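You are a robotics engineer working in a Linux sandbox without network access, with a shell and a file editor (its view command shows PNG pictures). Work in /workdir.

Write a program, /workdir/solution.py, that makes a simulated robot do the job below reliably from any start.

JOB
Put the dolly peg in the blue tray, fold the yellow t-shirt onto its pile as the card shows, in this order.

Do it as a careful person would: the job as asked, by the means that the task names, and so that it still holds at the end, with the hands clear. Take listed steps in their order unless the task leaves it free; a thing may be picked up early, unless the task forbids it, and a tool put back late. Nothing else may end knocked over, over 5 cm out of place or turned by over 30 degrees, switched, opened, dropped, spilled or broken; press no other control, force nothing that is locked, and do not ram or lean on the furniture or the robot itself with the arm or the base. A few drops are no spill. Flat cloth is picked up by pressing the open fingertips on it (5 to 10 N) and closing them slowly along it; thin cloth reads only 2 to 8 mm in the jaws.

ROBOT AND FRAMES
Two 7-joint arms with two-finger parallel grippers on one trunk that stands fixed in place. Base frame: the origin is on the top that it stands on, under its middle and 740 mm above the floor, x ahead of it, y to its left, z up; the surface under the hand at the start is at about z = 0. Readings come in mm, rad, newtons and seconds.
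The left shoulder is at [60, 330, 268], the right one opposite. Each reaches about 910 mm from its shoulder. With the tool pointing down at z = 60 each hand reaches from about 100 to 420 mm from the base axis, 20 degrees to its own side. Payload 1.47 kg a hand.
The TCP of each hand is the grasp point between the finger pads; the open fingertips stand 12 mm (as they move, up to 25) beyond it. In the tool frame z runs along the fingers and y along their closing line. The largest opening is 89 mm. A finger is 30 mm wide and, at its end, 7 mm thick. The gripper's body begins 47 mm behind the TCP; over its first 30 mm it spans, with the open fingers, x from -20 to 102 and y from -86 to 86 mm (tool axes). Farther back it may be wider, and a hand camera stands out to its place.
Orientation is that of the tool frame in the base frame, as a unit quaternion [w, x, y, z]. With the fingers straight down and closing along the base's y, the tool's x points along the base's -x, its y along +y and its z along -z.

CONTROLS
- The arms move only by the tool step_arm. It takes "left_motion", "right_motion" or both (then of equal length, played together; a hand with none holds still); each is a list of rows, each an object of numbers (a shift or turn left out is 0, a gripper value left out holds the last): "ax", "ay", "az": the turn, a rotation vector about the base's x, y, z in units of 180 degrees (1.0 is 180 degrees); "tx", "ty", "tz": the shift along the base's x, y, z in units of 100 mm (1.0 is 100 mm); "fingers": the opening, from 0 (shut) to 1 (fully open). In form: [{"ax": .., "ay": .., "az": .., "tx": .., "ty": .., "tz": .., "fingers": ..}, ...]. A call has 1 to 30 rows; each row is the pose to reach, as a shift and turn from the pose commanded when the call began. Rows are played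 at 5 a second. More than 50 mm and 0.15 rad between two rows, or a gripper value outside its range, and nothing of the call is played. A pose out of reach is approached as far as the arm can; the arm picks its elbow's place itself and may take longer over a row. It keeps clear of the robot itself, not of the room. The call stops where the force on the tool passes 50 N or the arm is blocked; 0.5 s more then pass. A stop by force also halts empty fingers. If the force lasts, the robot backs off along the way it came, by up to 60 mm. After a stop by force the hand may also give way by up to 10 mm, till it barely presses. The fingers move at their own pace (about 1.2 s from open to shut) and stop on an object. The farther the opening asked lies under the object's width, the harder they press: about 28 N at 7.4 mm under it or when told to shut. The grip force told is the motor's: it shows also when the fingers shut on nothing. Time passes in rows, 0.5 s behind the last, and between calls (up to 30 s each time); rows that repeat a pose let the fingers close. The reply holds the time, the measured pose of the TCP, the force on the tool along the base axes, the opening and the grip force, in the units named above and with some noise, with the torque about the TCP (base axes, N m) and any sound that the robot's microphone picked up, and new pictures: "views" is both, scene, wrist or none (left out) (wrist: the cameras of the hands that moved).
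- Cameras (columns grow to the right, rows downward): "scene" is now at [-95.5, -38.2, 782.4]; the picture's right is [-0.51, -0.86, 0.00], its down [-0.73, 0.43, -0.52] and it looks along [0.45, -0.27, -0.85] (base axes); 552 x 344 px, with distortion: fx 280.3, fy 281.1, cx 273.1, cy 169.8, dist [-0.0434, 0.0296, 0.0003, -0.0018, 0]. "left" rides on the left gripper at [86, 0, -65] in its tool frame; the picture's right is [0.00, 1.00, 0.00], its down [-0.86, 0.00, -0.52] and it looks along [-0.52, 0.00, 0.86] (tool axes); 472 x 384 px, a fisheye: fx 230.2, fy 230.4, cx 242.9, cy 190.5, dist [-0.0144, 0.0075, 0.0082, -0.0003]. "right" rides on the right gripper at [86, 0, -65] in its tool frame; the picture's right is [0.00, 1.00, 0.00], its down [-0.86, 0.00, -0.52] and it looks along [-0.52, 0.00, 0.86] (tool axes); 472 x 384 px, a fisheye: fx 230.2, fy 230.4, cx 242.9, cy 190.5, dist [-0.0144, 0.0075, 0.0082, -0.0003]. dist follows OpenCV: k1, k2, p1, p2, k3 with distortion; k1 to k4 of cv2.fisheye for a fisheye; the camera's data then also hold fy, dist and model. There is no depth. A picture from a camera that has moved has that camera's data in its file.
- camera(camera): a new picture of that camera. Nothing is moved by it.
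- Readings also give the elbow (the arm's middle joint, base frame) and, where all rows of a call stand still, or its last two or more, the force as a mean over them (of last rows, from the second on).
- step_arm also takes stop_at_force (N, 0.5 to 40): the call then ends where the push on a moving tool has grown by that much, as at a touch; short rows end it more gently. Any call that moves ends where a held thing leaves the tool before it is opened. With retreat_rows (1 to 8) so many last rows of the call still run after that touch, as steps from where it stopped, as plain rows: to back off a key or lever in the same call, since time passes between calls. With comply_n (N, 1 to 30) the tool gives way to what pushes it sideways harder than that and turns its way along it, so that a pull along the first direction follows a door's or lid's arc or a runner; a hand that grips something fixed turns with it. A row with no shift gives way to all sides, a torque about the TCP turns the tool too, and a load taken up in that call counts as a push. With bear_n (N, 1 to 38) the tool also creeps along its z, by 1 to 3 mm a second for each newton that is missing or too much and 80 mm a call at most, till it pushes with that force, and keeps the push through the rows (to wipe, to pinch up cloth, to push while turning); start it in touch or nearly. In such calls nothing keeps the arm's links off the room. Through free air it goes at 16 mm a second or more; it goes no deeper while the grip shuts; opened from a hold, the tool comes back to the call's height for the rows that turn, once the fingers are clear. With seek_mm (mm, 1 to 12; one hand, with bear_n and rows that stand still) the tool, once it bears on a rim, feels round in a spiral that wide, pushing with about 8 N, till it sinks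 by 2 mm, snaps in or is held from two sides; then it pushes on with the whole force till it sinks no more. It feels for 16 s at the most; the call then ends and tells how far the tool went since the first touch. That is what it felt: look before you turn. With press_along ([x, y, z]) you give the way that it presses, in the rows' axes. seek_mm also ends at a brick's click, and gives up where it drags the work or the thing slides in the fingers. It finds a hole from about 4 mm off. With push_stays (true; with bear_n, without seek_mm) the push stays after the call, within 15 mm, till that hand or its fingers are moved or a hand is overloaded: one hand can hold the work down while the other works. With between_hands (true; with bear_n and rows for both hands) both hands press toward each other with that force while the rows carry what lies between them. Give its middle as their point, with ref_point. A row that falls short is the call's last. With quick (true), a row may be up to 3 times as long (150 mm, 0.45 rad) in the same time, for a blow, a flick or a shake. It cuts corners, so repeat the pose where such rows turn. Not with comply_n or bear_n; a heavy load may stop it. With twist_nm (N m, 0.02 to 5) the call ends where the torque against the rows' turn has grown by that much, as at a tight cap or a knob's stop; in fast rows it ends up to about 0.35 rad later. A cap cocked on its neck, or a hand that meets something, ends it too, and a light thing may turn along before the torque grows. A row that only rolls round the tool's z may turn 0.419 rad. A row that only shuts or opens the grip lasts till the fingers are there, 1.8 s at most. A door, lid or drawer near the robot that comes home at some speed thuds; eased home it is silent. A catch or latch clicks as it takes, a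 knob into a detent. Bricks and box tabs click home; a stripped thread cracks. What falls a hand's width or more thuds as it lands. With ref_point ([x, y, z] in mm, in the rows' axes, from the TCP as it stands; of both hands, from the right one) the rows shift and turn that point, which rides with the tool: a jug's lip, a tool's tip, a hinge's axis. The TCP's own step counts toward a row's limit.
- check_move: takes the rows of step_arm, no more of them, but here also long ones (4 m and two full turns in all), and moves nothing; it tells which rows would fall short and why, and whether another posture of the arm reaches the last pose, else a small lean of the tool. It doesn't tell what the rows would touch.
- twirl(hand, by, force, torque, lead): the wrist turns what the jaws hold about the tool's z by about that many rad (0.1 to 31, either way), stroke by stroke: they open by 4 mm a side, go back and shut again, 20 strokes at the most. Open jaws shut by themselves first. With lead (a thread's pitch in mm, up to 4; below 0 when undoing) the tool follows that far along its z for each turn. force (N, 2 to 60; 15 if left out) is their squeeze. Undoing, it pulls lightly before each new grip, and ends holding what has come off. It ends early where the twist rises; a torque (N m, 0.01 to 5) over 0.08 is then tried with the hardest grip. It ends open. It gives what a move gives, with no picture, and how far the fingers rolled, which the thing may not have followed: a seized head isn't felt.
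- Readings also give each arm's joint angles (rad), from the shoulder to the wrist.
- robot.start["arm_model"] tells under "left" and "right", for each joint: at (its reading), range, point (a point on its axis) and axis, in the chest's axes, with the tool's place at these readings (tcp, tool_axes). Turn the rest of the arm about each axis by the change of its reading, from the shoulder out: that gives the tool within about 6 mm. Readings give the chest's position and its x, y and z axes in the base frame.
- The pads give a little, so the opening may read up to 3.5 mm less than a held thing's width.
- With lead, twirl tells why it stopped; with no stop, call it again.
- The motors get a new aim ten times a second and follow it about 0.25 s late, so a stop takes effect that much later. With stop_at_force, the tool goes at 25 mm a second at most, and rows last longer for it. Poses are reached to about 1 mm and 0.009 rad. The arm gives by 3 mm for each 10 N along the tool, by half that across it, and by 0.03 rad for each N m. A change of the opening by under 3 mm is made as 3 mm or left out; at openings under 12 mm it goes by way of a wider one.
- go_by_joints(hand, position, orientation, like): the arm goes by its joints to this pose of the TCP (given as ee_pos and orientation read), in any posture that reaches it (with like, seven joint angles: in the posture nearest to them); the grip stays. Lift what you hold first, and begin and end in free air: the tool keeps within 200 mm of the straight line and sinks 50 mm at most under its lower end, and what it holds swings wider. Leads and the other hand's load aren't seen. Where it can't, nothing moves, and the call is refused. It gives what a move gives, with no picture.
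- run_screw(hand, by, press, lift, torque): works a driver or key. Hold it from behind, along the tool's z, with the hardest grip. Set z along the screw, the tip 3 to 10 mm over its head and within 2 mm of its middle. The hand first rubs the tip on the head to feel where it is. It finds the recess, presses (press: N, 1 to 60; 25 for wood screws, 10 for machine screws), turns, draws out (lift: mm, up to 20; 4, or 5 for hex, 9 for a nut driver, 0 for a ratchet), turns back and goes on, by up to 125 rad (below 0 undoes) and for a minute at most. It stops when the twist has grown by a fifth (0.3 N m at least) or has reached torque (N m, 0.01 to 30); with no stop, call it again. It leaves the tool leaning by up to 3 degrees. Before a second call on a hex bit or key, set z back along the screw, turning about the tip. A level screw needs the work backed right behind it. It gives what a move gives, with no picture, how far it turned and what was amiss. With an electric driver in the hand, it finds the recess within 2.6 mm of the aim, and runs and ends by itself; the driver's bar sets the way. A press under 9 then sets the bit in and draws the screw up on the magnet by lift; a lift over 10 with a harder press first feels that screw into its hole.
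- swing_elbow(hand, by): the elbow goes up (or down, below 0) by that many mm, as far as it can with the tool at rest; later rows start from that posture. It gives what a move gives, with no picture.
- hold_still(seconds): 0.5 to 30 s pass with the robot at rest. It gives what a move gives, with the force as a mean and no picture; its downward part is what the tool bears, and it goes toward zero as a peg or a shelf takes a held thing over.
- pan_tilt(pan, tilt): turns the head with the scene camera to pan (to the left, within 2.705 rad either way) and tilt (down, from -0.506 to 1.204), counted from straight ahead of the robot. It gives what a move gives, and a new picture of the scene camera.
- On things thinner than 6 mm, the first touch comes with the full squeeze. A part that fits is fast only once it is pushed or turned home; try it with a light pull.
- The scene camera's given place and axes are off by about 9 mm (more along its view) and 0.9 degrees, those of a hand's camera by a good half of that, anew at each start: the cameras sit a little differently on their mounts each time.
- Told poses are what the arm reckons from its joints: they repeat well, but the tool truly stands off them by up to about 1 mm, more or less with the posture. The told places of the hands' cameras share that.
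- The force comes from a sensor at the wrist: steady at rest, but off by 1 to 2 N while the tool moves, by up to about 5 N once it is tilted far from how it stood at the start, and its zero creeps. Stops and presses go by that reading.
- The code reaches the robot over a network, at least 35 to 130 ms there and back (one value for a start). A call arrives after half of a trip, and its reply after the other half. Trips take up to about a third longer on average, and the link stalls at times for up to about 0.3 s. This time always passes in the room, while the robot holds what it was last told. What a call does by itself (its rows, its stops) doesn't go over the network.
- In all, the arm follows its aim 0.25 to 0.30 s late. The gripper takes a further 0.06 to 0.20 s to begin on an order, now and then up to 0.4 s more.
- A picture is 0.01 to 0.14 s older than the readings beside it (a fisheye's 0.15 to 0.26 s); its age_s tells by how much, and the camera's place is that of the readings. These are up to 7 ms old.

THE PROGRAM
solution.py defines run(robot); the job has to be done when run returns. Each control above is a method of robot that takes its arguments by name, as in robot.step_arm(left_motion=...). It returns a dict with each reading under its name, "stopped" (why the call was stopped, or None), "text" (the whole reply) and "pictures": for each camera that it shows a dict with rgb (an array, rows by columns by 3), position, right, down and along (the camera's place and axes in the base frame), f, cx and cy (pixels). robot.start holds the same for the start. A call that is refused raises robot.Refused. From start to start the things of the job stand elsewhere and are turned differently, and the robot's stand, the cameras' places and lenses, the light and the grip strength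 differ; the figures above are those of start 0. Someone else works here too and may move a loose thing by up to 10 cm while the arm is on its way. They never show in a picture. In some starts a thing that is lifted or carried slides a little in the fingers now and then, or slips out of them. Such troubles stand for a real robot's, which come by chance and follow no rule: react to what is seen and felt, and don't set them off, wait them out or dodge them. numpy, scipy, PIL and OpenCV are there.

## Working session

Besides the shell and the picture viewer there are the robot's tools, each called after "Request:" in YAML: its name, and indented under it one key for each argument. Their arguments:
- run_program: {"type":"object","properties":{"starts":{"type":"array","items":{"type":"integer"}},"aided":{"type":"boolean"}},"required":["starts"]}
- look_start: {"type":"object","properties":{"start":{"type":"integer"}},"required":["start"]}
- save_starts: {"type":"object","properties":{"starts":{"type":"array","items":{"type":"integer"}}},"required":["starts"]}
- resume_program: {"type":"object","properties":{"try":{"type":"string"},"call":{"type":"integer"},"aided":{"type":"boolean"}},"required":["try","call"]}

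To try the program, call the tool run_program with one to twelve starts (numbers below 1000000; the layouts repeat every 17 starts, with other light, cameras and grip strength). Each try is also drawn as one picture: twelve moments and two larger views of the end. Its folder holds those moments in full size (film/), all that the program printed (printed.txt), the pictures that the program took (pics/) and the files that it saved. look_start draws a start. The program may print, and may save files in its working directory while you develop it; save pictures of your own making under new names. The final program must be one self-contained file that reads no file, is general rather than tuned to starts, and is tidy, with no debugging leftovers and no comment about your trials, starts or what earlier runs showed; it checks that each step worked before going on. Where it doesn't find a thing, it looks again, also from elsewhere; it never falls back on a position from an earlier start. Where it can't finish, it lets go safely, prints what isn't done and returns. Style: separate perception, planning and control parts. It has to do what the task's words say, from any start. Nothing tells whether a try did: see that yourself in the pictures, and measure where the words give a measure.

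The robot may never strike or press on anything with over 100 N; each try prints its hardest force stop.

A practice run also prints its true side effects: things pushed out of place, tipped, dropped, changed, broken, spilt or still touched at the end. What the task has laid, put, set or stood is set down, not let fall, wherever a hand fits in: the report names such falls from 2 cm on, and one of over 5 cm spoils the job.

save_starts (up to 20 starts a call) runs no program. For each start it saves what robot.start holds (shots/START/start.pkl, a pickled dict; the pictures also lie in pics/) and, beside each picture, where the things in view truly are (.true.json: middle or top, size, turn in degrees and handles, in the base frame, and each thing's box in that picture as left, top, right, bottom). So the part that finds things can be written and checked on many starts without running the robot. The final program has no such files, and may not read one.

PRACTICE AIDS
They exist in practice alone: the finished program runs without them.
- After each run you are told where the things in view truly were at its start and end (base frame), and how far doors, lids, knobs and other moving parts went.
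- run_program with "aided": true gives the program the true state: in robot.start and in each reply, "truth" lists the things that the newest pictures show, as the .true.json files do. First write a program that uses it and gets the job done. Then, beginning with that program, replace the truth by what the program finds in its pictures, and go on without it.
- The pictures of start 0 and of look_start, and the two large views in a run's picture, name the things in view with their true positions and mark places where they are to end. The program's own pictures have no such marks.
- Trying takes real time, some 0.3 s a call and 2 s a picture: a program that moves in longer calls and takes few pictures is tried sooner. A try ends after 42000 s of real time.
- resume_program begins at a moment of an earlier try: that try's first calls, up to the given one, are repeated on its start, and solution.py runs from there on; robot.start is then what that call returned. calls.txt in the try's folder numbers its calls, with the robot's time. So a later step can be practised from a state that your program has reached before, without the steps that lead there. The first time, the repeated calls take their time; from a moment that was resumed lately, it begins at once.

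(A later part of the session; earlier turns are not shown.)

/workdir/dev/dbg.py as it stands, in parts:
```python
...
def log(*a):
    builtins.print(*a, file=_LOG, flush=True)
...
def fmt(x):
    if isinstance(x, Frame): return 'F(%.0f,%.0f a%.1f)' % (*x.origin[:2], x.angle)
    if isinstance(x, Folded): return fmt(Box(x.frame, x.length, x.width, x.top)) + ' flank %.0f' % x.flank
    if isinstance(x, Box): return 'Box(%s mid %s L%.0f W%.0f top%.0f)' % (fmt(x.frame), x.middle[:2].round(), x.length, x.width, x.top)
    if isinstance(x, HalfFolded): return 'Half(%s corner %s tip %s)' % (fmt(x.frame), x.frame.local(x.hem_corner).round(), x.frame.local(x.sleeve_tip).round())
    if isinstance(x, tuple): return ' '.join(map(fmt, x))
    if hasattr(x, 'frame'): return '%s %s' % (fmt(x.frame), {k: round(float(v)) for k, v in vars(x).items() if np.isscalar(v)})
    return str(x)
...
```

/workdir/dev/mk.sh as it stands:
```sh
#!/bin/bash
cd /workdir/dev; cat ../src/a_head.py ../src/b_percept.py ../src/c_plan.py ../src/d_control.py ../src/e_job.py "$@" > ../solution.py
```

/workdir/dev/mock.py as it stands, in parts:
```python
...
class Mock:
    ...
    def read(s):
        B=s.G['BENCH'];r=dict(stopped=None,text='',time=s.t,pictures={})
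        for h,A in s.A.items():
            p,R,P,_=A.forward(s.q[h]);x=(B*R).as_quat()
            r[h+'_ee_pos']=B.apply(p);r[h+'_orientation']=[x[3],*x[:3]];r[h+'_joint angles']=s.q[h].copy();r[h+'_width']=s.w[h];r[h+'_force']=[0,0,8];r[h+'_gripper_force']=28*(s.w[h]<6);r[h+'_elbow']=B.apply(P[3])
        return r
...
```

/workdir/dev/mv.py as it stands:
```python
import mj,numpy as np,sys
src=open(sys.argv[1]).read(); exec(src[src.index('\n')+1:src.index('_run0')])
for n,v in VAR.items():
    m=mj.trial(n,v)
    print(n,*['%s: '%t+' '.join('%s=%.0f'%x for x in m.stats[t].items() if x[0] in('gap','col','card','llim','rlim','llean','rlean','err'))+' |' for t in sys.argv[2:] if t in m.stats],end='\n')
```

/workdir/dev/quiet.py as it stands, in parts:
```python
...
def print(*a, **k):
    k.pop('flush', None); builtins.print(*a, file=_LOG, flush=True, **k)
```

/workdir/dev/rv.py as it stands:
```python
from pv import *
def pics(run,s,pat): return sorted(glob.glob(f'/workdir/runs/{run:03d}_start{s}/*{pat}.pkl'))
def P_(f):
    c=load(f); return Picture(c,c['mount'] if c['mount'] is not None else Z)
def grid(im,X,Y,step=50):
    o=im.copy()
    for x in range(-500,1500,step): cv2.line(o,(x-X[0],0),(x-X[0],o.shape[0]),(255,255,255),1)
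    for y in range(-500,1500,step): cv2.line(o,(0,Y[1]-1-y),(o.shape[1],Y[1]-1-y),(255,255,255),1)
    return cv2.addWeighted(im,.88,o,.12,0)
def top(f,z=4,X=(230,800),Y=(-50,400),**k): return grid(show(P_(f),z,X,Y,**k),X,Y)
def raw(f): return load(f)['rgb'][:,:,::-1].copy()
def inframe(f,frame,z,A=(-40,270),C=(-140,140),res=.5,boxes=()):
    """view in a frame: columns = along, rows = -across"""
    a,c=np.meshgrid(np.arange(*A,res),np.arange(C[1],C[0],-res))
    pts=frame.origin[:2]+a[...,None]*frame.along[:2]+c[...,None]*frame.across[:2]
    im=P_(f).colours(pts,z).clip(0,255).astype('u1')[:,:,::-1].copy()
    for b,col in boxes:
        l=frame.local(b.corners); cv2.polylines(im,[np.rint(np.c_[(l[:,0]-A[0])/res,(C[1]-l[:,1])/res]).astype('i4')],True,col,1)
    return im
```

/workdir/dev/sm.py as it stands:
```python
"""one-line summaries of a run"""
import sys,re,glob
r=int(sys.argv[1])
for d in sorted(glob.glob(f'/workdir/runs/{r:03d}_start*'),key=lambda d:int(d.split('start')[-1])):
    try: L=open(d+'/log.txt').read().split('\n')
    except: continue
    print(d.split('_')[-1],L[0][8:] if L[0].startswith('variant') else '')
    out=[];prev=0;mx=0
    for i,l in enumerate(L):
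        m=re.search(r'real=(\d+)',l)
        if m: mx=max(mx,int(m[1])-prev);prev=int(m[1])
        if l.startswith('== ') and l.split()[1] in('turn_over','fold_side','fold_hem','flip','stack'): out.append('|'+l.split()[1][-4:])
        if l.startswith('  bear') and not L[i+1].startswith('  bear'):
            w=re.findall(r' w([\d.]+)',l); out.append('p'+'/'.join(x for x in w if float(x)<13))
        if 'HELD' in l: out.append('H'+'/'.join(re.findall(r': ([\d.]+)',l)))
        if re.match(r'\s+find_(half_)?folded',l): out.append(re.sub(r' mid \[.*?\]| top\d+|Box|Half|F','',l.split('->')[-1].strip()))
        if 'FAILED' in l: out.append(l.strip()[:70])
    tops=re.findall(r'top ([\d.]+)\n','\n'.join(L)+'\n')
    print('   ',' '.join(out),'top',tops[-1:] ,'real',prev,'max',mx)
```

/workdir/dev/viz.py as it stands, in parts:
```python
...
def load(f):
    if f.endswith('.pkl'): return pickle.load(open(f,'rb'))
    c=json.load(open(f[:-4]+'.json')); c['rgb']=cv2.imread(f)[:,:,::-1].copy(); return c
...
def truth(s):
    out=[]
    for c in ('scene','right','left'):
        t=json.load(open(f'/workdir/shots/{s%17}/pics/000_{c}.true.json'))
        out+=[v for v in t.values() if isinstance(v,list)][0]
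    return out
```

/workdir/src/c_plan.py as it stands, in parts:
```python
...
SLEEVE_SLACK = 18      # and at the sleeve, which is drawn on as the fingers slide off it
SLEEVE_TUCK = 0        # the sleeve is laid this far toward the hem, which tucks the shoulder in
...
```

View /workdir/dev/m3.png

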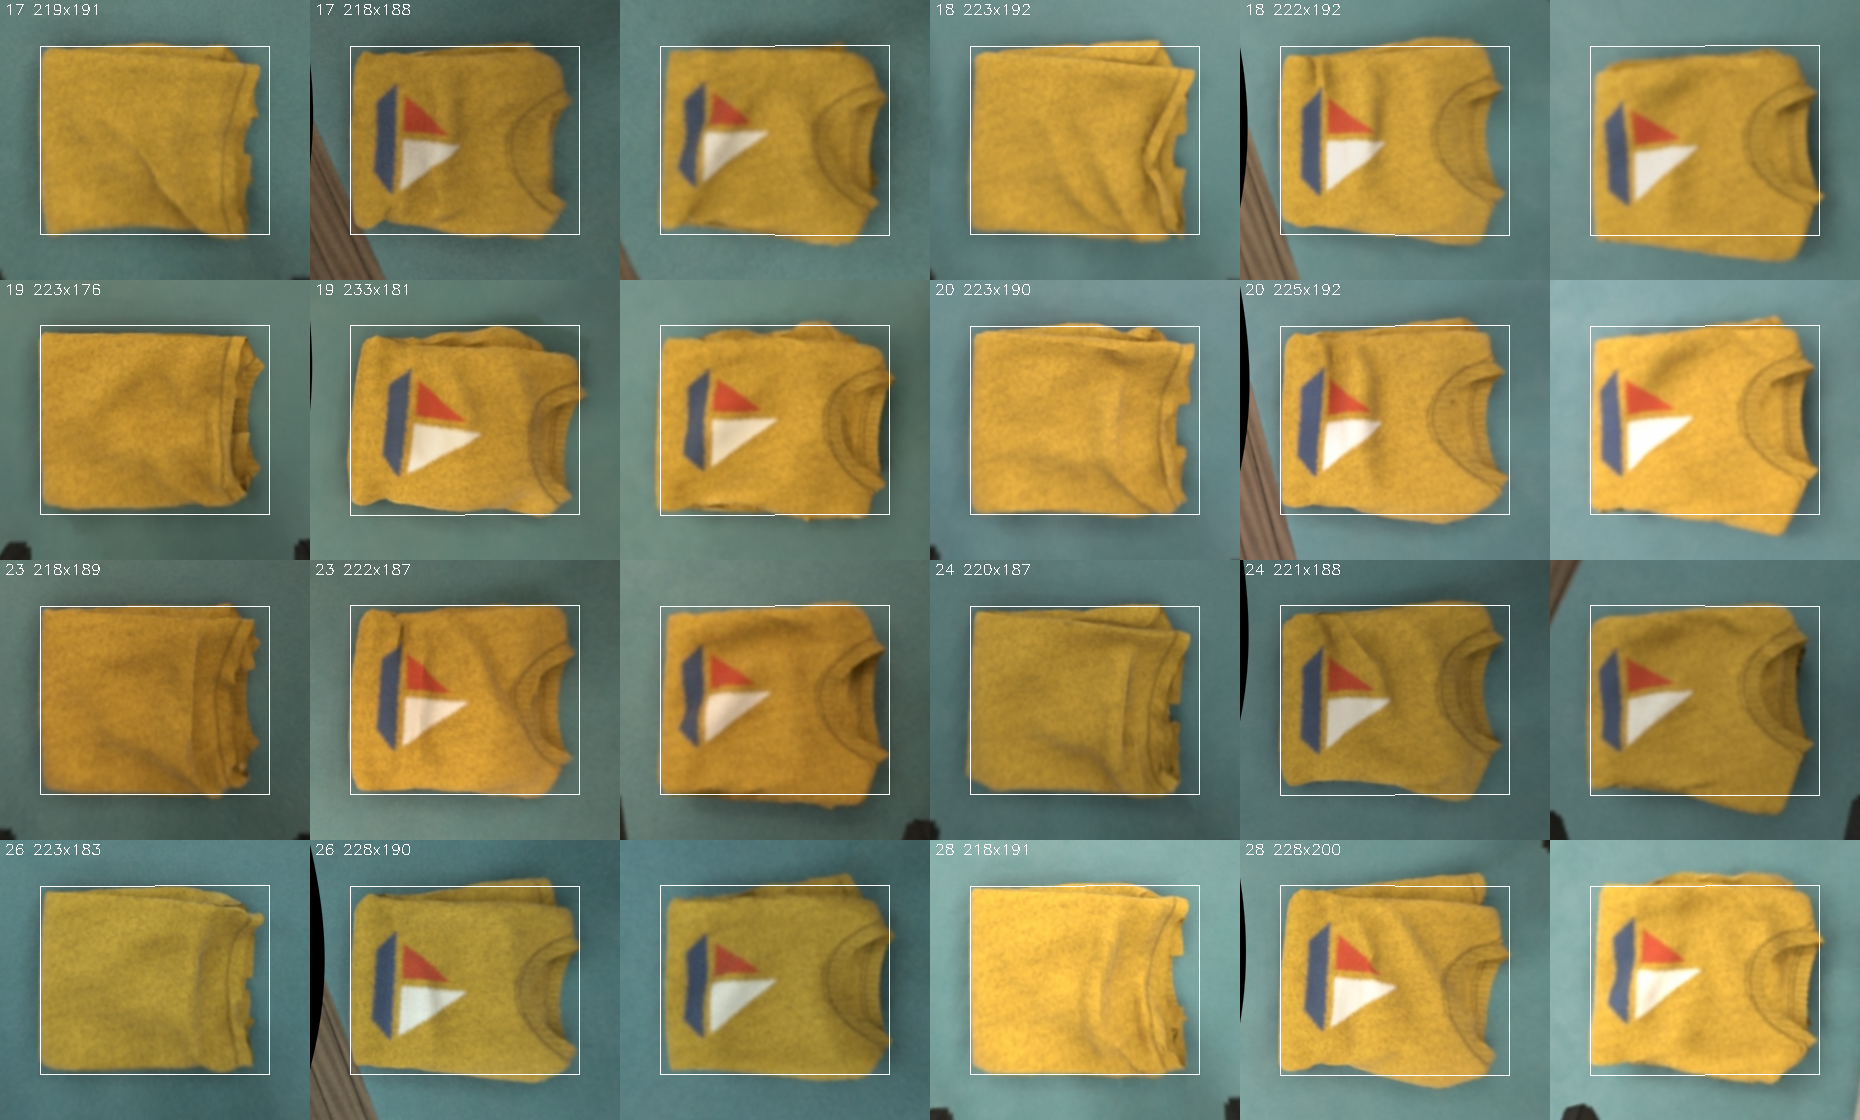

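```bash
cd /workdir/dev; export PYTHONPATH=.:$PYTHONPATH; python - <<'E'
from viz import truth
import pickle,numpy as np
T={}
for n in range(17):
    s=pickle.load(open(f'/workdir/shots/{n}/start.pkl','rb'))
    t=[t for t in truth(n) if t['name']=='blue tray'][0]
    T[n]=[round(x) for x in t['centre'][:2]]
print(T)
open('e17.py','w').write('''WATCH.update(stack=['right'])
VAR = {0: dict(), 1: dict(SLEEVE_TUCK=15), 2: dict(SLEEVE_SLACK=11), 3: dict(SLEEVE_SLACK=14, SLEEVE_TUCK=28)}
_run0 = run
_TRAYS = %r
_PICK = {4: 0, 5: 1, 8: 2, 14: 3, 16: 1, 0: 2, 1: 3, 2: 0, 3: 1, 6: 2, 7: 3, 10: 0}
_g0 = plan_stack_goal
def plan_stack_goal(*a):
    g = _g0(*a); log('    goal', fmt(g), 'pile', fmt(a[1])); return g
def run(robot):
    tray = [t for t in robot.start.get('truth') or [] if t['name'] == 'blue tray']
    lay = min(_TRAYS, key=lambda k: np.linalg.norm(np.array(_TRAYS[k]) - tray[0]['centre'][:2])) if tray else -1
    n = _PICK.get(lay, 0); v = VAR.get(n, {}); log('variant', n, v, 'layout', lay)
    globals().update(v)
    try:
        _run0(robot)
    except Exception: log(traceback.format_exc()); raise
''' % T)
E
python mv.py e17.py fold_side; ./mk.sh dbg.py e17.py; cd ..; python -c "import ast;ast.parse(open('solution.py').read())"
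```

```text
{0: [206, 18], 1: [348, -30], 2: [211, -72], 3: [297, 28], 4: [212, -28], 5: [205, -67], 6: [202, -37], 7: [266, 59], 8: [236, -4], 9: [198, -33], 10: [242, -54], 11: [181, -54], 12: [217, 12], 13: [236, 24], 14: [222, -54], 15: [212, -24], 16: [200, -55]}
0 fold_side: gap=125 col=125 card=70 llim=112 llean=-20 rlim=49 rlean=-12 err=-0 |
1 fold_side: gap=116 col=134 card=64 llim=112 llean=-20 rlim=65 rlean=-12 err=-0 |
2 fold_side: gap=126 col=127 card=52 llim=112 llean=-20 rlim=56 rlean=-12 err=-0 |
3 fold_side: gap=122 col=125 card=75 llim=112 llean=-20 rlim=40 rlean=-12 err=-0 |
```

Request:
run_program:
  starts: [21,22,25,31,33,34,35,36,37,40,41,44]
  aided: true

```text
start 21: the program ran to its end; ended at 273 s after 197 calls; force stops 0; side effects: none; picture: runs/028_start21/film.png
truly, at the start (base frame, mm): dolly peg middle [665.0, -393.0, 8.0], turned -126.0 degrees; dolly tray top [212.0, -28.0, 4.0], turned 141.0 degrees; yellow t-shirt middle [413.0, -294.0, 2.0], its own corners (two of the hem, then the upper outer ends) [[694.0, -248.0, 2.0], [459.0, -13.0, 2.0], [153.0, -197.0, 3.0], [510.0, -554.0, 3.0]], the middle of its top edge [269.0, -438.0, 2.0], 100% lying open; blue tray middle [212.0, -28.0, 15.0], turned 141.0 degrees; folding card middle [465.0, -758.0, 133.0], turned 134.0 degrees
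truly, at the end (base frame, mm): dolly peg middle [210.0, -33.0, 12.0], turned -129.0 degrees; dolly tray top [212.0, -28.0, 4.0], turned 141.0 degrees; yellow t-shirt middle [800.0, -504.0, 53.0], its own corners (two of the hem, then the upper outer ends) [[774.0, -608.0, 44.0], [669.0, -506.0, 50.0], [821.0, -545.0, 50.0], [725.0, -496.0, 56.0]], the middle of its top edge [724.0, -601.0, 43.0], 30% lying open; folded yellow t-shirt middle [797.0, -512.0, 31.0], turned 135.0 degrees; folded yellow t-shirt middle [800.0, -513.0, 10.0], turned 133.0 degrees; folding card middle [465.0, -758.0, 133.0], turned 134.0 degrees; blue tray middle [212.0, -28.0, 15.0], turned 141.0 degrees

start 22: the program ran to its end; ended at 272 s after 200 calls; force stops 0; side effects: none; picture: runs/028_start22/film.png
truly, at the start (base frame, mm): dolly peg middle [650.0, -437.0, 8.0], turned -120.0 degrees; dolly tray top [205.0, -67.0, 4.0], turned 133.0 degrees; yellow t-shirt middle [413.0, -294.0, 2.0], its own corners (two of the hem, then the upper outer ends) [[694.0, -248.0, 2.0], [459.0, -13.0, 2.0], [153.0, -197.0, 3.0], [510.0, -554.0, 3.0]], the middle of its top edge [269.0, -438.0, 2.0], 100% lying open; folding card middle [341.0, -692.0, 133.0], turned 134.0 degrees; blue tray middle [205.0, -67.0, 15.0], turned 133.0 degrees; folded yellow t-shirt middle [760.0, -553.0, 31.0], turned 152.0 degrees; folded yellow t-shirt middle [767.0, -557.0, 10.0], turned 149.0 degrees
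truly, at the end (base frame, mm): dolly peg middle [204.0, -69.0, 12.0], turned -136.0 degrees; dolly tray top [205.0, -67.0, 4.0], turned 133.0 degrees; yellow t-shirt middle [764.0, -545.0, 53.0], its own corners (two of the hem, then the upper outer ends) [[770.0, -664.0, 43.0], [664.0, -598.0, 47.0], [793.0, -581.0, 50.0], [702.0, -579.0, 56.0]], the middle of its top edge [711.0, -648.0, 43.0], 29% lying open; folded yellow t-shirt middle [761.0, -554.0, 31.0], turned 151.0 degrees; folded yellow t-shirt middle [767.0, -557.0, 10.0], turned 149.0 degrees; folding card middle [341.0, -692.0, 133.0], turned 134.0 degrees

start 25: the program ran to its end; ended at 269 s after 197 calls; force stops 0; side effects: none; picture: runs/028_start25/film.png
truly, at the start (base frame, mm): dolly peg middle [634.0, -295.0, 8.0], turned 58.0 degrees; dolly tray top [236.0, -4.0, 4.0], turned 171.0 degrees; yellow t-shirt middle [377.0, -259.0, 2.0], its own corners (two of the hem, then the upper outer ends) [[659.0, -213.0, 2.0], [424.0, 23.0, 2.0], [118.0, -162.0, 3.0], [475.0, -519.0, 3.0]], the middle of its top edge [234.0, -402.0, 2.0], 100% lying open; folding card middle [358.0, -735.0, 133.0], turned 129.0 degrees; blue tray middle [236.0, -4.0, 15.0], turned 171.0 degrees; folded yellow t-shirt middle [682.0, -572.0, 31.0], turned 137.0 degrees; folded yellow t-shirt middle [686.0, -573.0, 10.0], turned 134.0 degrees
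truly, at the end (base frame, mm): dolly peg middle [238.0, -4.0, 12.0], turned 81.0 degrees; dolly tray top [236.0, -4.0, 4.0], turned 171.0 degrees; yellow t-shirt middle [696.0, -570.0, 54.0], its own corners (two of the hem, then the upper outer ends) [[655.0, -670.0, 45.0], [566.0, -587.0, 52.0], [743.0, -625.0, 58.0], [627.0, -554.0, 56.0]], the middle of its top edge [619.0, -658.0, 43.0], 29% lying open; folded yellow t-shirt middle [682.0, -572.0, 31.0], turned 137.0 degrees; folded yellow t-shirt middle [686.0, -573.0, 10.0], turned 134.0 degrees; folding card middle [358.0, -735.0, 133.0], turned 129.0 degrees; blue tray middle [236.0, -4.0, 15.0], turned 171.0 degrees

start 31: the program ran to its end; ended at 271 s after 200 calls; force stops 0; side effects: none; picture: runs/028_start31/film.png
truly, at the start (base frame, mm): dolly peg middle [615.0, -438.0, 8.0], turned -159.0 degrees; dolly tray top [222.0, -54.0, 4.0], turned 123.0 degrees; yellow t-shirt middle [413.0, -294.0, 2.0], its own corners (two of the hem, then the upper outer ends) [[694.0, -248.0, 2.0], [459.0, -13.0, 2.0], [153.0, -197.0, 3.0], [510.0, -554.0, 3.0]], the middle of its top edge [269.0, -438.0, 2.0], 100% lying open; blue tray middle [222.0, -54.0, 15.0], turned 123.0 degrees; folding card middle [450.0, -814.0, 133.0], turned 138.0 degrees
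truly, at the end (base frame, mm): dolly peg middle [219.0, -58.0, 12.0], turned -148.0 degrees; dolly tray top [222.0, -54.0, 4.0], turned 123.0 degrees; yellow t-shirt middle [792.0, -580.0, 53.0], its own corners (two of the hem, then the upper outer ends) [[759.0, -704.0, 46.0], [681.0, -590.0, 46.0], [804.0, -633.0, 52.0], [715.0, -582.0, 56.0]], the middle of its top edge [694.0, -643.0, 44.0], 29% lying open; folded yellow t-shirt middle [783.0, -581.0, 31.0], turned 125.0 degrees; folded yellow t-shirt middle [783.0, -578.0, 10.0], turned 122.0 degrees; folding card middle [450.0, -814.0, 133.0], turned 138.0 degrees; blue tray middle [222.0, -54.0, 15.0], turned 123.0 degrees

start 33: the program ran to its end; ended at 267 s after 199 calls; force stops 0; side effects: none; picture: runs/028_start33/film.png
truly, at the start (base frame, mm): dolly peg middle [600.0, -433.0, 8.0], turned 178.0 degrees; dolly tray top [200.0, -55.0, 4.0], turned 128.0 degrees; yellow t-shirt middle [413.0, -294.0, 2.0], its own corners (two of the hem, then the upper outer ends) [[694.0, -248.0, 2.0], [459.0, -13.0, 2.0], [153.0, -197.0, 3.0], [510.0, -554.0, 3.0]], the middle of its top edge [269.0, -438.0, 2.0], 100% lying open; folding card middle [378.0, -759.0, 133.0], turned 135.0 degrees; blue tray middle [200.0, -55.0, 15.0], turned 128.0 degrees
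truly, at the end (base frame, mm): dolly peg middle [197.0, -59.0, 12.0], turned -142.0 degrees; dolly tray top [200.0, -55.0, 4.0], turned 128.0 degrees; yellow t-shirt middle [811.0, -552.0, 53.0], its own corners (two of the hem, then the upper outer ends) [[773.0, -674.0, 45.0], [698.0, -592.0, 47.0], [851.0, -592.0, 50.0], [731.0, -536.0, 56.0]], the middle of its top edge [733.0, -633.0, 43.0], 27% lying open; folded yellow t-shirt middle [804.0, -559.0, 31.0], turned 132.0 degrees; folded yellow t-shirt middle [806.0, -559.0, 10.0], turned 130.0 degrees

start 34: the program ran to its end; ended at 279 s after 198 calls; force stops 0; side effects: none; picture: runs/028_start34/film.png
truly, at the start (base frame, mm): dolly peg middle [642.0, -356.0, 8.0], turned -111.0 degrees; dolly tray top [206.0, 18.0, 4.0], turned 109.0 degrees; yellow t-shirt middle [377.0, -259.0, 2.0], its own corners (two of the hem, then the upper outer ends) [[659.0, -213.0, 2.0], [424.0, 22.0, 2.0], [118.0, -162.0, 3.0], [475.0, -519.0, 3.0]], the middle of its top edge [234.0, -402.0, 2.0], 100% lying open; folding card middle [363.0, -704.0, 133.0], turned 128.0 degrees; blue tray middle [206.0, 18.0, 15.0], turned 109.0 degrees
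truly, at the end (base frame, mm): dolly peg middle [206.0, 16.0, 12.0], turned -161.0 degrees; dolly tray top [206.0, 18.0, 4.0], turned 109.0 degrees; yellow t-shirt middle [741.0, -536.0, 54.0], its own corners (two of the hem, then the upper outer ends) [[652.0, -645.0, 50.0], [623.0, -517.0, 46.0], [745.0, -610.0, 51.0], [698.0, -481.0, 56.0]], the middle of its top edge [636.0, -573.0, 43.0], 28% lying open; folded yellow t-shirt middle [725.0, -537.0, 31.0], turned 108.0 degrees; folded yellow t-shirt middle [733.0, -542.0, 10.0], turned 106.0 degrees; folding card middle [363.0, -704.0, 133.0], turned 128.0 degrees; blue tray middle [206.0, 18.0, 15.0], turned 109.0 degrees

start 35: the program ran to its end; ended at 278 s after 199 calls; force stops 0; side effects: none; picture: runs/028_start35/film.png
truly, at the start (base frame, mm): dolly peg middle [668.0, -346.0, 8.0], turned 178.0 degrees; dolly tray top [348.0, -30.0, 4.0], turned 130.0 degrees; yellow t-shirt middle [413.0, -294.0, 2.0], its own corners (two of the hem, then the upper outer ends) [[694.0, -248.0, 2.0], [459.0, -13.0, 2.0], [153.0, -197.0, 3.0], [510.0, -554.0, 3.0]], the middle of its top edge [269.0, -438.0, 2.0], 100% lying open; blue tray middle [348.0, -30.0, 15.0], turned 130.0 degrees; folding card middle [314.0, -692.0, 133.0], turned 138.0 degrees; folded yellow t-shirt middle [725.0, -583.0, 31.0], turned 122.0 degrees
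truly, at the end (base frame, mm): dolly peg middle [346.0, -32.0, 12.0], turned -140.0 degrees; dolly tray top [348.0, -30.0, 4.0], turned 130.0 degrees; yellow t-shirt middle [735.0, -578.0, 54.0], its own corners (two of the hem, then the upper outer ends) [[684.0, -678.0, 45.0], [623.0, -589.0, 46.0], [755.0, -635.0, 50.0], [662.0, -558.0, 56.0]], the middle of its top edge [643.0, -643.0, 43.0], 27% lying open; folded yellow t-shirt middle [725.0, -583.0, 31.0], turned 122.0 degrees; folded yellow t-shirt middle [727.0, -583.0, 10.0], turned 119.0 degrees; blue tray middle [348.0, -30.0, 15.0], turned 130.0 degrees; folding card middle [314.0, -692.0, 133.0], turned 138.0 degrees

start 36: the program ran to its end; ended at 269 s after 199 calls; force stops 0; side effects: none; picture: runs/028_start36/film.png
truly, at the start (base frame, mm): dolly peg middle [711.0, -318.0, 8.0], turned -131.0 degrees; dolly tray top [211.0, -72.0, 4.0], turned 130.0 degrees; yellow t-shirt middle [413.0, -294.0, 2.0], its own corners (two of the hem, then the upper outer ends) [[694.0, -248.0, 2.0], [459.0, -13.0, 2.0], [153.0, -197.0, 3.0], [510.0, -554.0, 3.0]], the middle of its top edge [269.0, -438.0, 2.0], 100% lying open; blue tray middle [211.0, -72.0, 15.0], turned 130.0 degrees; folding card middle [452.0, -780.0, 133.0], turned 129.0 degrees
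truly, at the end (base frame, mm): dolly peg middle [210.0, -75.0, 12.0], turned -139.0 degrees; dolly tray top [211.0, -72.0, 4.0], turned 130.0 degrees; yellow t-shirt middle [695.0, -600.0, 53.0], its own corners (two of the hem, then the upper outer ends) [[659.0, -687.0, 44.0], [570.0, -583.0, 46.0], [693.0, -653.0, 50.0], [617.0, -611.0, 56.0]], the middle of its top edge [610.0, -685.0, 43.0], 30% lying open; folded yellow t-shirt middle [687.0, -603.0, 31.0], turned 130.0 degrees; folded yellow t-shirt middle [687.0, -601.0, 10.0], turned 127.0 degrees; folding card middle [452.0, -780.0, 133.0], turned 129.0 degrees

start 37: the program ran to its end; ended at 271 s after 199 calls; force stops 0; side effects: none; picture: runs/028_start37/film.png
truly, at the start (base frame, mm): dolly peg middle [622.0, -398.0, 8.0], turned -128.0 degrees; dolly tray top [297.0, 28.0, 4.0], turned 142.0 degrees; yellow t-shirt middle [413.0, -294.0, 2.0], its own corners (two of the hem, then the upper outer ends) [[694.0, -248.0, 2.0], [459.0, -13.0, 2.0], [153.0, -197.0, 3.0], [510.0, -554.0, 3.0]], the middle of its top edge [269.0, -438.0, 2.0], 100% lying open; blue tray middle [297.0, 28.0, 15.0], turned 142.0 degrees; folding card middle [478.0, -796.0, 133.0], turned 123.0 degrees
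truly, at the end (base frame, mm): dolly peg middle [296.0, 25.0, 12.0], turned -128.0 degrees; dolly tray top [297.0, 28.0, 4.0], turned 142.0 degrees; yellow t-shirt middle [748.0, -543.0, 54.0], its own corners (two of the hem, then the upper outer ends) [[689.0, -639.0, 43.0], [632.0, -562.0, 47.0], [762.0, -592.0, 50.0], [678.0, -509.0, 56.0]], the middle of its top edge [665.0, -619.0, 44.0], 26% lying open; folded yellow t-shirt middle [735.0, -554.0, 31.0], turned 130.0 degrees; folded yellow t-shirt middle [735.0, -552.0, 10.0], turned 127.0 degrees; blue tray middle [297.0, 28.0, 15.0], turned 142.0 degrees; folding card middle [478.0, -796.0, 133.0], turned 123.0 degrees

start 40: the program ran to its end; ended at 279 s after 202 calls; force stops 0; side effects: none; picture: runs/028_start40/film.png
truly, at the start (base frame, mm): dolly peg middle [729.0, -387.0, 8.0], turned -127.0 degrees; dolly tray top [202.0, -37.0, 4.0], turned 167.0 degrees; yellow t-shirt middle [413.0, -294.0, 2.0], its own corners (two of the hem, then the upper outer ends) [[694.0, -248.0, 2.0], [459.0, -13.0, 2.0], [153.0, -197.0, 3.0], [510.0, -554.0, 3.0]], the middle of its top edge [269.0, -438.0, 2.0], 100% lying open; blue tray middle [202.0, -37.0, 15.0], turned 167.0 degrees; folding card middle [468.0, -789.0, 133.0], turned 139.0 degrees; folded yellow t-shirt middle [752.0, -619.0, 31.0], turned 163.0 degrees
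truly, at the end (base frame, mm): dolly peg middle [201.0, -40.0, 12.0], turned -103.0 degrees; dolly tray top [202.0, -37.0, 4.0], turned 167.0 degrees; yellow t-shirt middle [755.0, -607.0, 53.0], its own corners (two of the hem, then the upper outer ends) [[801.0, -711.0, 46.0], [666.0, -673.0, 53.0], [811.0, -650.0, 50.0], [687.0, -639.0, 55.0]], the middle of its top edge [728.0, -728.0, 43.0], 30% lying open; folded yellow t-shirt middle [752.0, -619.0, 31.0], turned 163.0 degrees; folded yellow t-shirt middle [753.0, -616.0, 10.0], turned 160.0 degrees; folding card middle [468.0, -789.0, 133.0], turned 139.0 degrees

start 41: the program ran to its end; ended at 282 s after 208 calls; force stops 0; side effects: none; picture: runs/028_start41/film.png
truly, at the start (base frame, mm): dolly peg middle [662.0, -328.0, 8.0], turned -173.0 degrees; dolly tray top [266.0, 59.0, 4.0], turned 153.0 degrees; yellow t-shirt middle [377.0, -259.0, 2.0], its own corners (two of the hem, then the upper outer ends) [[659.0, -213.0, 2.0], [424.0, 22.0, 2.0], [118.0, -162.0, 3.0], [475.0, -519.0, 3.0]], the middle of its top edge [234.0, -402.0, 2.0], 100% lying open; folding card middle [360.0, -714.0, 133.0], turned 143.0 degrees; blue tray middle [266.0, 59.0, 15.0], turned 153.0 degrees; folded yellow t-shirt middle [746.0, -534.0, 31.0], turned 161.0 degrees; folded yellow t-shirt middle [748.0, -531.0, 10.0], turned 159.0 degrees
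truly, at the end (base frame, mm): dolly peg middle [265.0, 55.0, 12.0], turned -118.0 degrees; dolly tray top [266.0, 59.0, 4.0], turned 153.0 degrees; yellow t-shirt middle [750.0, -516.0, 54.0], its own corners (two of the hem, then the upper outer ends) [[769.0, -625.0, 43.0], [667.0, -593.0, 46.0], [812.0, -550.0, 50.0], [674.0, -515.0, 58.0]], the middle of its top edge [699.0, -615.0, 43.0], 26% lying open; folded yellow t-shirt middle [746.0, -534.0, 31.0], turned 161.0 degrees; folded yellow t-shirt middle [748.0, -531.0, 10.0], turned 159.0 degrees; blue tray middle [266.0, 59.0, 15.0], turned 153.0 degrees; folding card middle [360.0, -714.0, 133.0], turned 143.0 degrees

start 44: the program ran to its end; ended at 285 s after 216 calls; force stops 0; side effects: none; picture: runs/028_start44/film.png
truly, at the start (base frame, mm): dolly peg middle [635.0, -478.0, 8.0], turned -126.0 degrees; dolly tray top [242.0, -54.0, 4.0], turned 140.0 degrees; yellow t-shirt middle [413.0, -294.0, 2.0], its own corners (two of the hem, then the upper outer ends) [[694.0, -248.0, 2.0], [459.0, -13.0, 2.0], [153.0, -197.0, 3.0], [510.0, -554.0, 3.0]], the middle of its top edge [269.0, -438.0, 2.0], 100% lying open; folding card middle [295.0, -668.0, 133.0], turned 137.0 degrees; blue tray middle [242.0, -54.0, 15.0], turned 140.0 degrees
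truly, at the end (base frame, mm): dolly peg middle [240.0, -57.0, 12.0], turned -131.0 degrees; dolly tray top [242.0, -54.0, 4.0], turned 140.0 degrees; yellow t-shirt middle [784.0, -613.0, 55.0], its own corners (two of the hem, then the upper outer ends) [[698.0, -695.0, 44.0], [678.0, -574.0, 46.0], [754.0, -679.0, 51.0], [744.0, -563.0, 62.0]], the middle of its top edge [677.0, -654.0, 43.0], 28% lying open; folded yellow t-shirt middle [768.0, -602.0, 31.0], turned 103.0 degrees; folded yellow t-shirt middle [775.0, -607.0, 10.0], turned 100.0 degrees; blue tray middle [242.0, -54.0, 15.0], turned 140.0 degrees
```

```bash
cd /workdir/dev; export PYTHONPATH=.:$PYTHONPATH; python sm.py 28; python t28.py 28; cat ../runs/028_*/printed.txt; python fin.py 28 21 36 44 22 33 37 25 34 40 31 35 41 >/dev/null
```

```text
start21 0 {} layout 4
    |over p H4.4/3.6 ((275,73 a-14.9) corner [ -9. 234.] tip [320. 336.]) |side p H2.4/2.4 ((300,166 a-14.1) L434 W172) flank 88 |_hem p p H6.0/4.4 ((377,134 a-11.5) L222 W182) flank 91 |flip p H7.1/7.7 ((607,321 a252.3) L226 W186) flank 93 |tack p p H6.8 top ['85.0'] real 7686 max 290
start22 1 {'SLEEVE_TUCK': 15} layout 5
    |over p H4.1/3.7 ((297,81 a-15.9) corner [ -3. 246.] tip [326. 345.]) |side p H2.7/2.0 ((322,172 a-14.0) L443 W173) flank 89 |_hem p p H6.1/4.8 ((380,150 a-13.3) L219 W184) flank 92 |flip p p H8.2/7.5 ((607,280 a252.9) L224 W193) flank 97 |tack p p H6.8 top ['77.0'] real 7825 max 246
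start25 2 {'SLEEVE_SLACK': 11} layout 8
    |over p H4.9/4.3 ((276,78 a-14.8) corner [ -4. 240.] tip [327. 344.]) |side p H2.3/2.3 ((304,167 a-13.2) L440 W165) flank 83 |_hem p p H4.9/5.2 ((379,131 a-8.9) L224 W179) flank 90 |flip p p H7.2/8.4 ((607,273 a256.9) L224 W171) flank 86 |tack p p H8.7 top ['82.0'] real 7963 max 270
start31 3 {'SLEEVE_SLACK': 14, 'SLEEVE_TUCK': 28} layout 14
    |over p p H3.6/3.6 ((283,83 a-16.0) corner [ -4. 246.] tip [326. 343.]) |side p H2.5/2.1 ((307,173 a-14.6) L443 W172) flank 87 |_hem p p H6.5/4.8 ((381,153 a-15.7) L218 W186) flank 94 |flip p p H6.8/7.2 ((604,323 a254.0) L233 W189) flank 98 |tack p p H6.8 top ['76.0'] real 7797 max 176
start33 1 {'SLEEVE_TUCK': 15} layout 16
    |over p p H5.5/3.5 ((268,73 a-14.0) corner [ -4. 239.] tip [328. 341.]) |side p H2.9/2.3 ((290,164 a-11.4) L443 W169) flank 88 |_hem p p H4.3/4.1 ((391,147 a-12.7) L220 W183) flank 92 |flip p p H8.1/7.2 ((604,322 a254.4) L228 W181) flank 92 |tack p p H6.7 top ['76.0'] real 7847 max 212
start34 2 {'SLEEVE_SLACK': 11} layout 0
    |over p H4.4/3.6 ((269,75 a-14.7) corner [ -3. 249.] tip [330. 347.]) |side p H2.7/2.4 ((289,161 a-12.3) L442 W169) flank 86 |_hem p p H6.8/6.5 ((382,127 a-9.9) L226 W180) flank 89 |flip p p H7.7/6.8 ((615,321 a249.3) L227 W181) flank 90 |tack p p H7.1 top ['78.0'] real 8141 max 349
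start35 3 {'SLEEVE_SLACK': 14, 'SLEEVE_TUCK': 28} layout 1
    |over p H4.9/3.2 ((335,72 a-14.1) corner [  0. 253.] tip [335. 344.]) |side p H2.9/1.6 ((357,164 a-13.0) L445 W168) flank 85 |_hem p p H5.2/4.3 ((387,158 a-12.1) L223 W177) flank 90 |flip p p H7.2/7.2 ((605,325 a256.0) L228 W178) flank 90 |tack p p H6.8 top ['80.0'] real 7890 max 230
start36 0 {} layout 2
    |over p H4.3/3.6 ((295,74 a-14.9) corner [ -5. 231.] tip [320. 342.]) |side p H2.3/2.0 ((320,164 a-13.1) L439 W172) flank 88 |_hem p p H5.0/4.3 ((374,135 a-8.9) L222 W184) flank 91 |flip p p H6.9/7.3 ((603,261 a253.0) L231 W187) flank 95 |tack p p H6.9 top ['79.0'] real 7864 max 237
start37 1 {'SLEEVE_TUCK': 15} layout 3
    |over p p H4.0/4.4 ((255,72 a-13.7) corner [ -4. 239.] tip [330. 341.]) |side p H2.8/2.0 ((278,163 a-11.3) L442 W171) flank 89 |_hem p p H4.0/3.6 ((387,144 a-11.2) L220 W187) flank 94 |flip p p H8.4/7.6 ((604,325 a257.1) L217 W178) flank 90 |tack p p H6.8 top ['78.0'] real 7827 max 300
start40 2 {'SLEEVE_SLACK': 11} layout 6
    |over p p H3.9/3.3 ((292,73 a-14.7) corner [ -6. 240.] tip [318. 335.]) |side p H2.4/3.3 ((316,162 a-13.9) L437 W166) flank 85 |_hem p p H6.3/3.9 ((392,118 a-8.9) L230 W189) flank 95 |flip p p H8.4/7.2 ((610,270 a251.8) L238 W189) flank 97 |tack p p H6.9 top ['79.0'] real 8093 max 243
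start41 3 {'SLEEVE_SLACK': 14, 'SLEEVE_TUCK': 28} layout 7
    |over p p H3.9/3.1 ((270,78 a-15.5) corner [ -9. 243.] tip [321. 345.]) |side p p2.0 H3.9/2.0 ((288,171 a-13.2) L444 W166) flank 85 |_hem p p H5.9/5.6 ((384,144 a-13.0) L222 W178) flank 90 |flip p p H8.4/7.6 ((607,265 a250.9) L218 W182) flank 90 |tack p p H6.7 top ['78.0'] real 8268 max 202
start44 0 {} layout 10
    |over p p H3.6/3.6 ((312,74 a-15.1) corner [ -5. 249.] tip [328. 344.]) |side p H2.5/2.0 ((331,162 a-12.6) L445 W170) flank 85 |_hem p p H3.9/4.5 ((373,134 a-9.0) L221 W181) flank 89 |flip p p H6.7/9.2 ((625,316 a245.0) L227 W187) flank 95 |tack p p p p H7.3 top ['89.0'] real 8280 max 231
28 21 lean  -17  17 d 759 out -0.52 | hull angle   4.7 rect   1.1 228x208 | along    5..234 across -108..100 cen [120.  -3.] top 85
28 22 lean   -6  20 d 736 out -0.20 | hull angle  -0.0 rect  -0.4 227x213 | along    3..230 across -105..108 cen [116.  -1.] top 77
28 25 lean   -7   2 d 667 out -0.37 | hull angle  -0.0 rect   0.6 228x210 | along    5..233 across -103..107 cen [118.   6.] top 82
28 31 lean  -19  17 d 765 out -0.59 | hull angle   1.2 rect  -0.0 236x207 | along    4..240 across  -98..109 cen [119.   4.] top 76
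28 33 lean  -19  21 d 778 out -0.51 | hull angle  -0.6 rect   3.0 219x199 | along    5..229 across  -95..103 cen [118.   0.] top 76
28 34 lean  -12  -4 d 696 out -0.82 | hull angle  -1.6 rect  -2.7 219x202 | along   -0..221 across -102..100 cen [112.   2.] top 78
28 35 lean  -13   5 d 711 out -0.60 | hull angle  -0.5 rect  -2.3 227x204 | along    0..228 across -101..103 cen [115.   2.] top 80
28 36 lean   -9   5 d 684 out -0.45 | hull angle   1.8 rect   0.9 233x219 | along    1..236 across -106..113 cen [119.   3.] top 79
28 37 lean  -12   7 d 711 out -0.52 | hull angle  -2.9 rect  -6.2 218x196 | along   -3..223 across -102..95 cen [110.  -0.] top 78
28 40 lean    3  24 d 750 out 0.10 | hull angle   7.9 rect   5.4 235x213 | along   -4..239 across -106..106 cen [118.  -2.] top 79
28 41 lean   -2  16 d 716 out -0.04 | hull angle  -7.7 rect  -6.8 221x195 | along   -9..222 across -108..92 cen [109.  -4.] top 78
28 44 lean  -23   4 d 758 out -0.83 | hull angle   3.7 rect  -4.0 228x212 | along   -1..229 across  -98..114 cen [113.  11.] top 89
```

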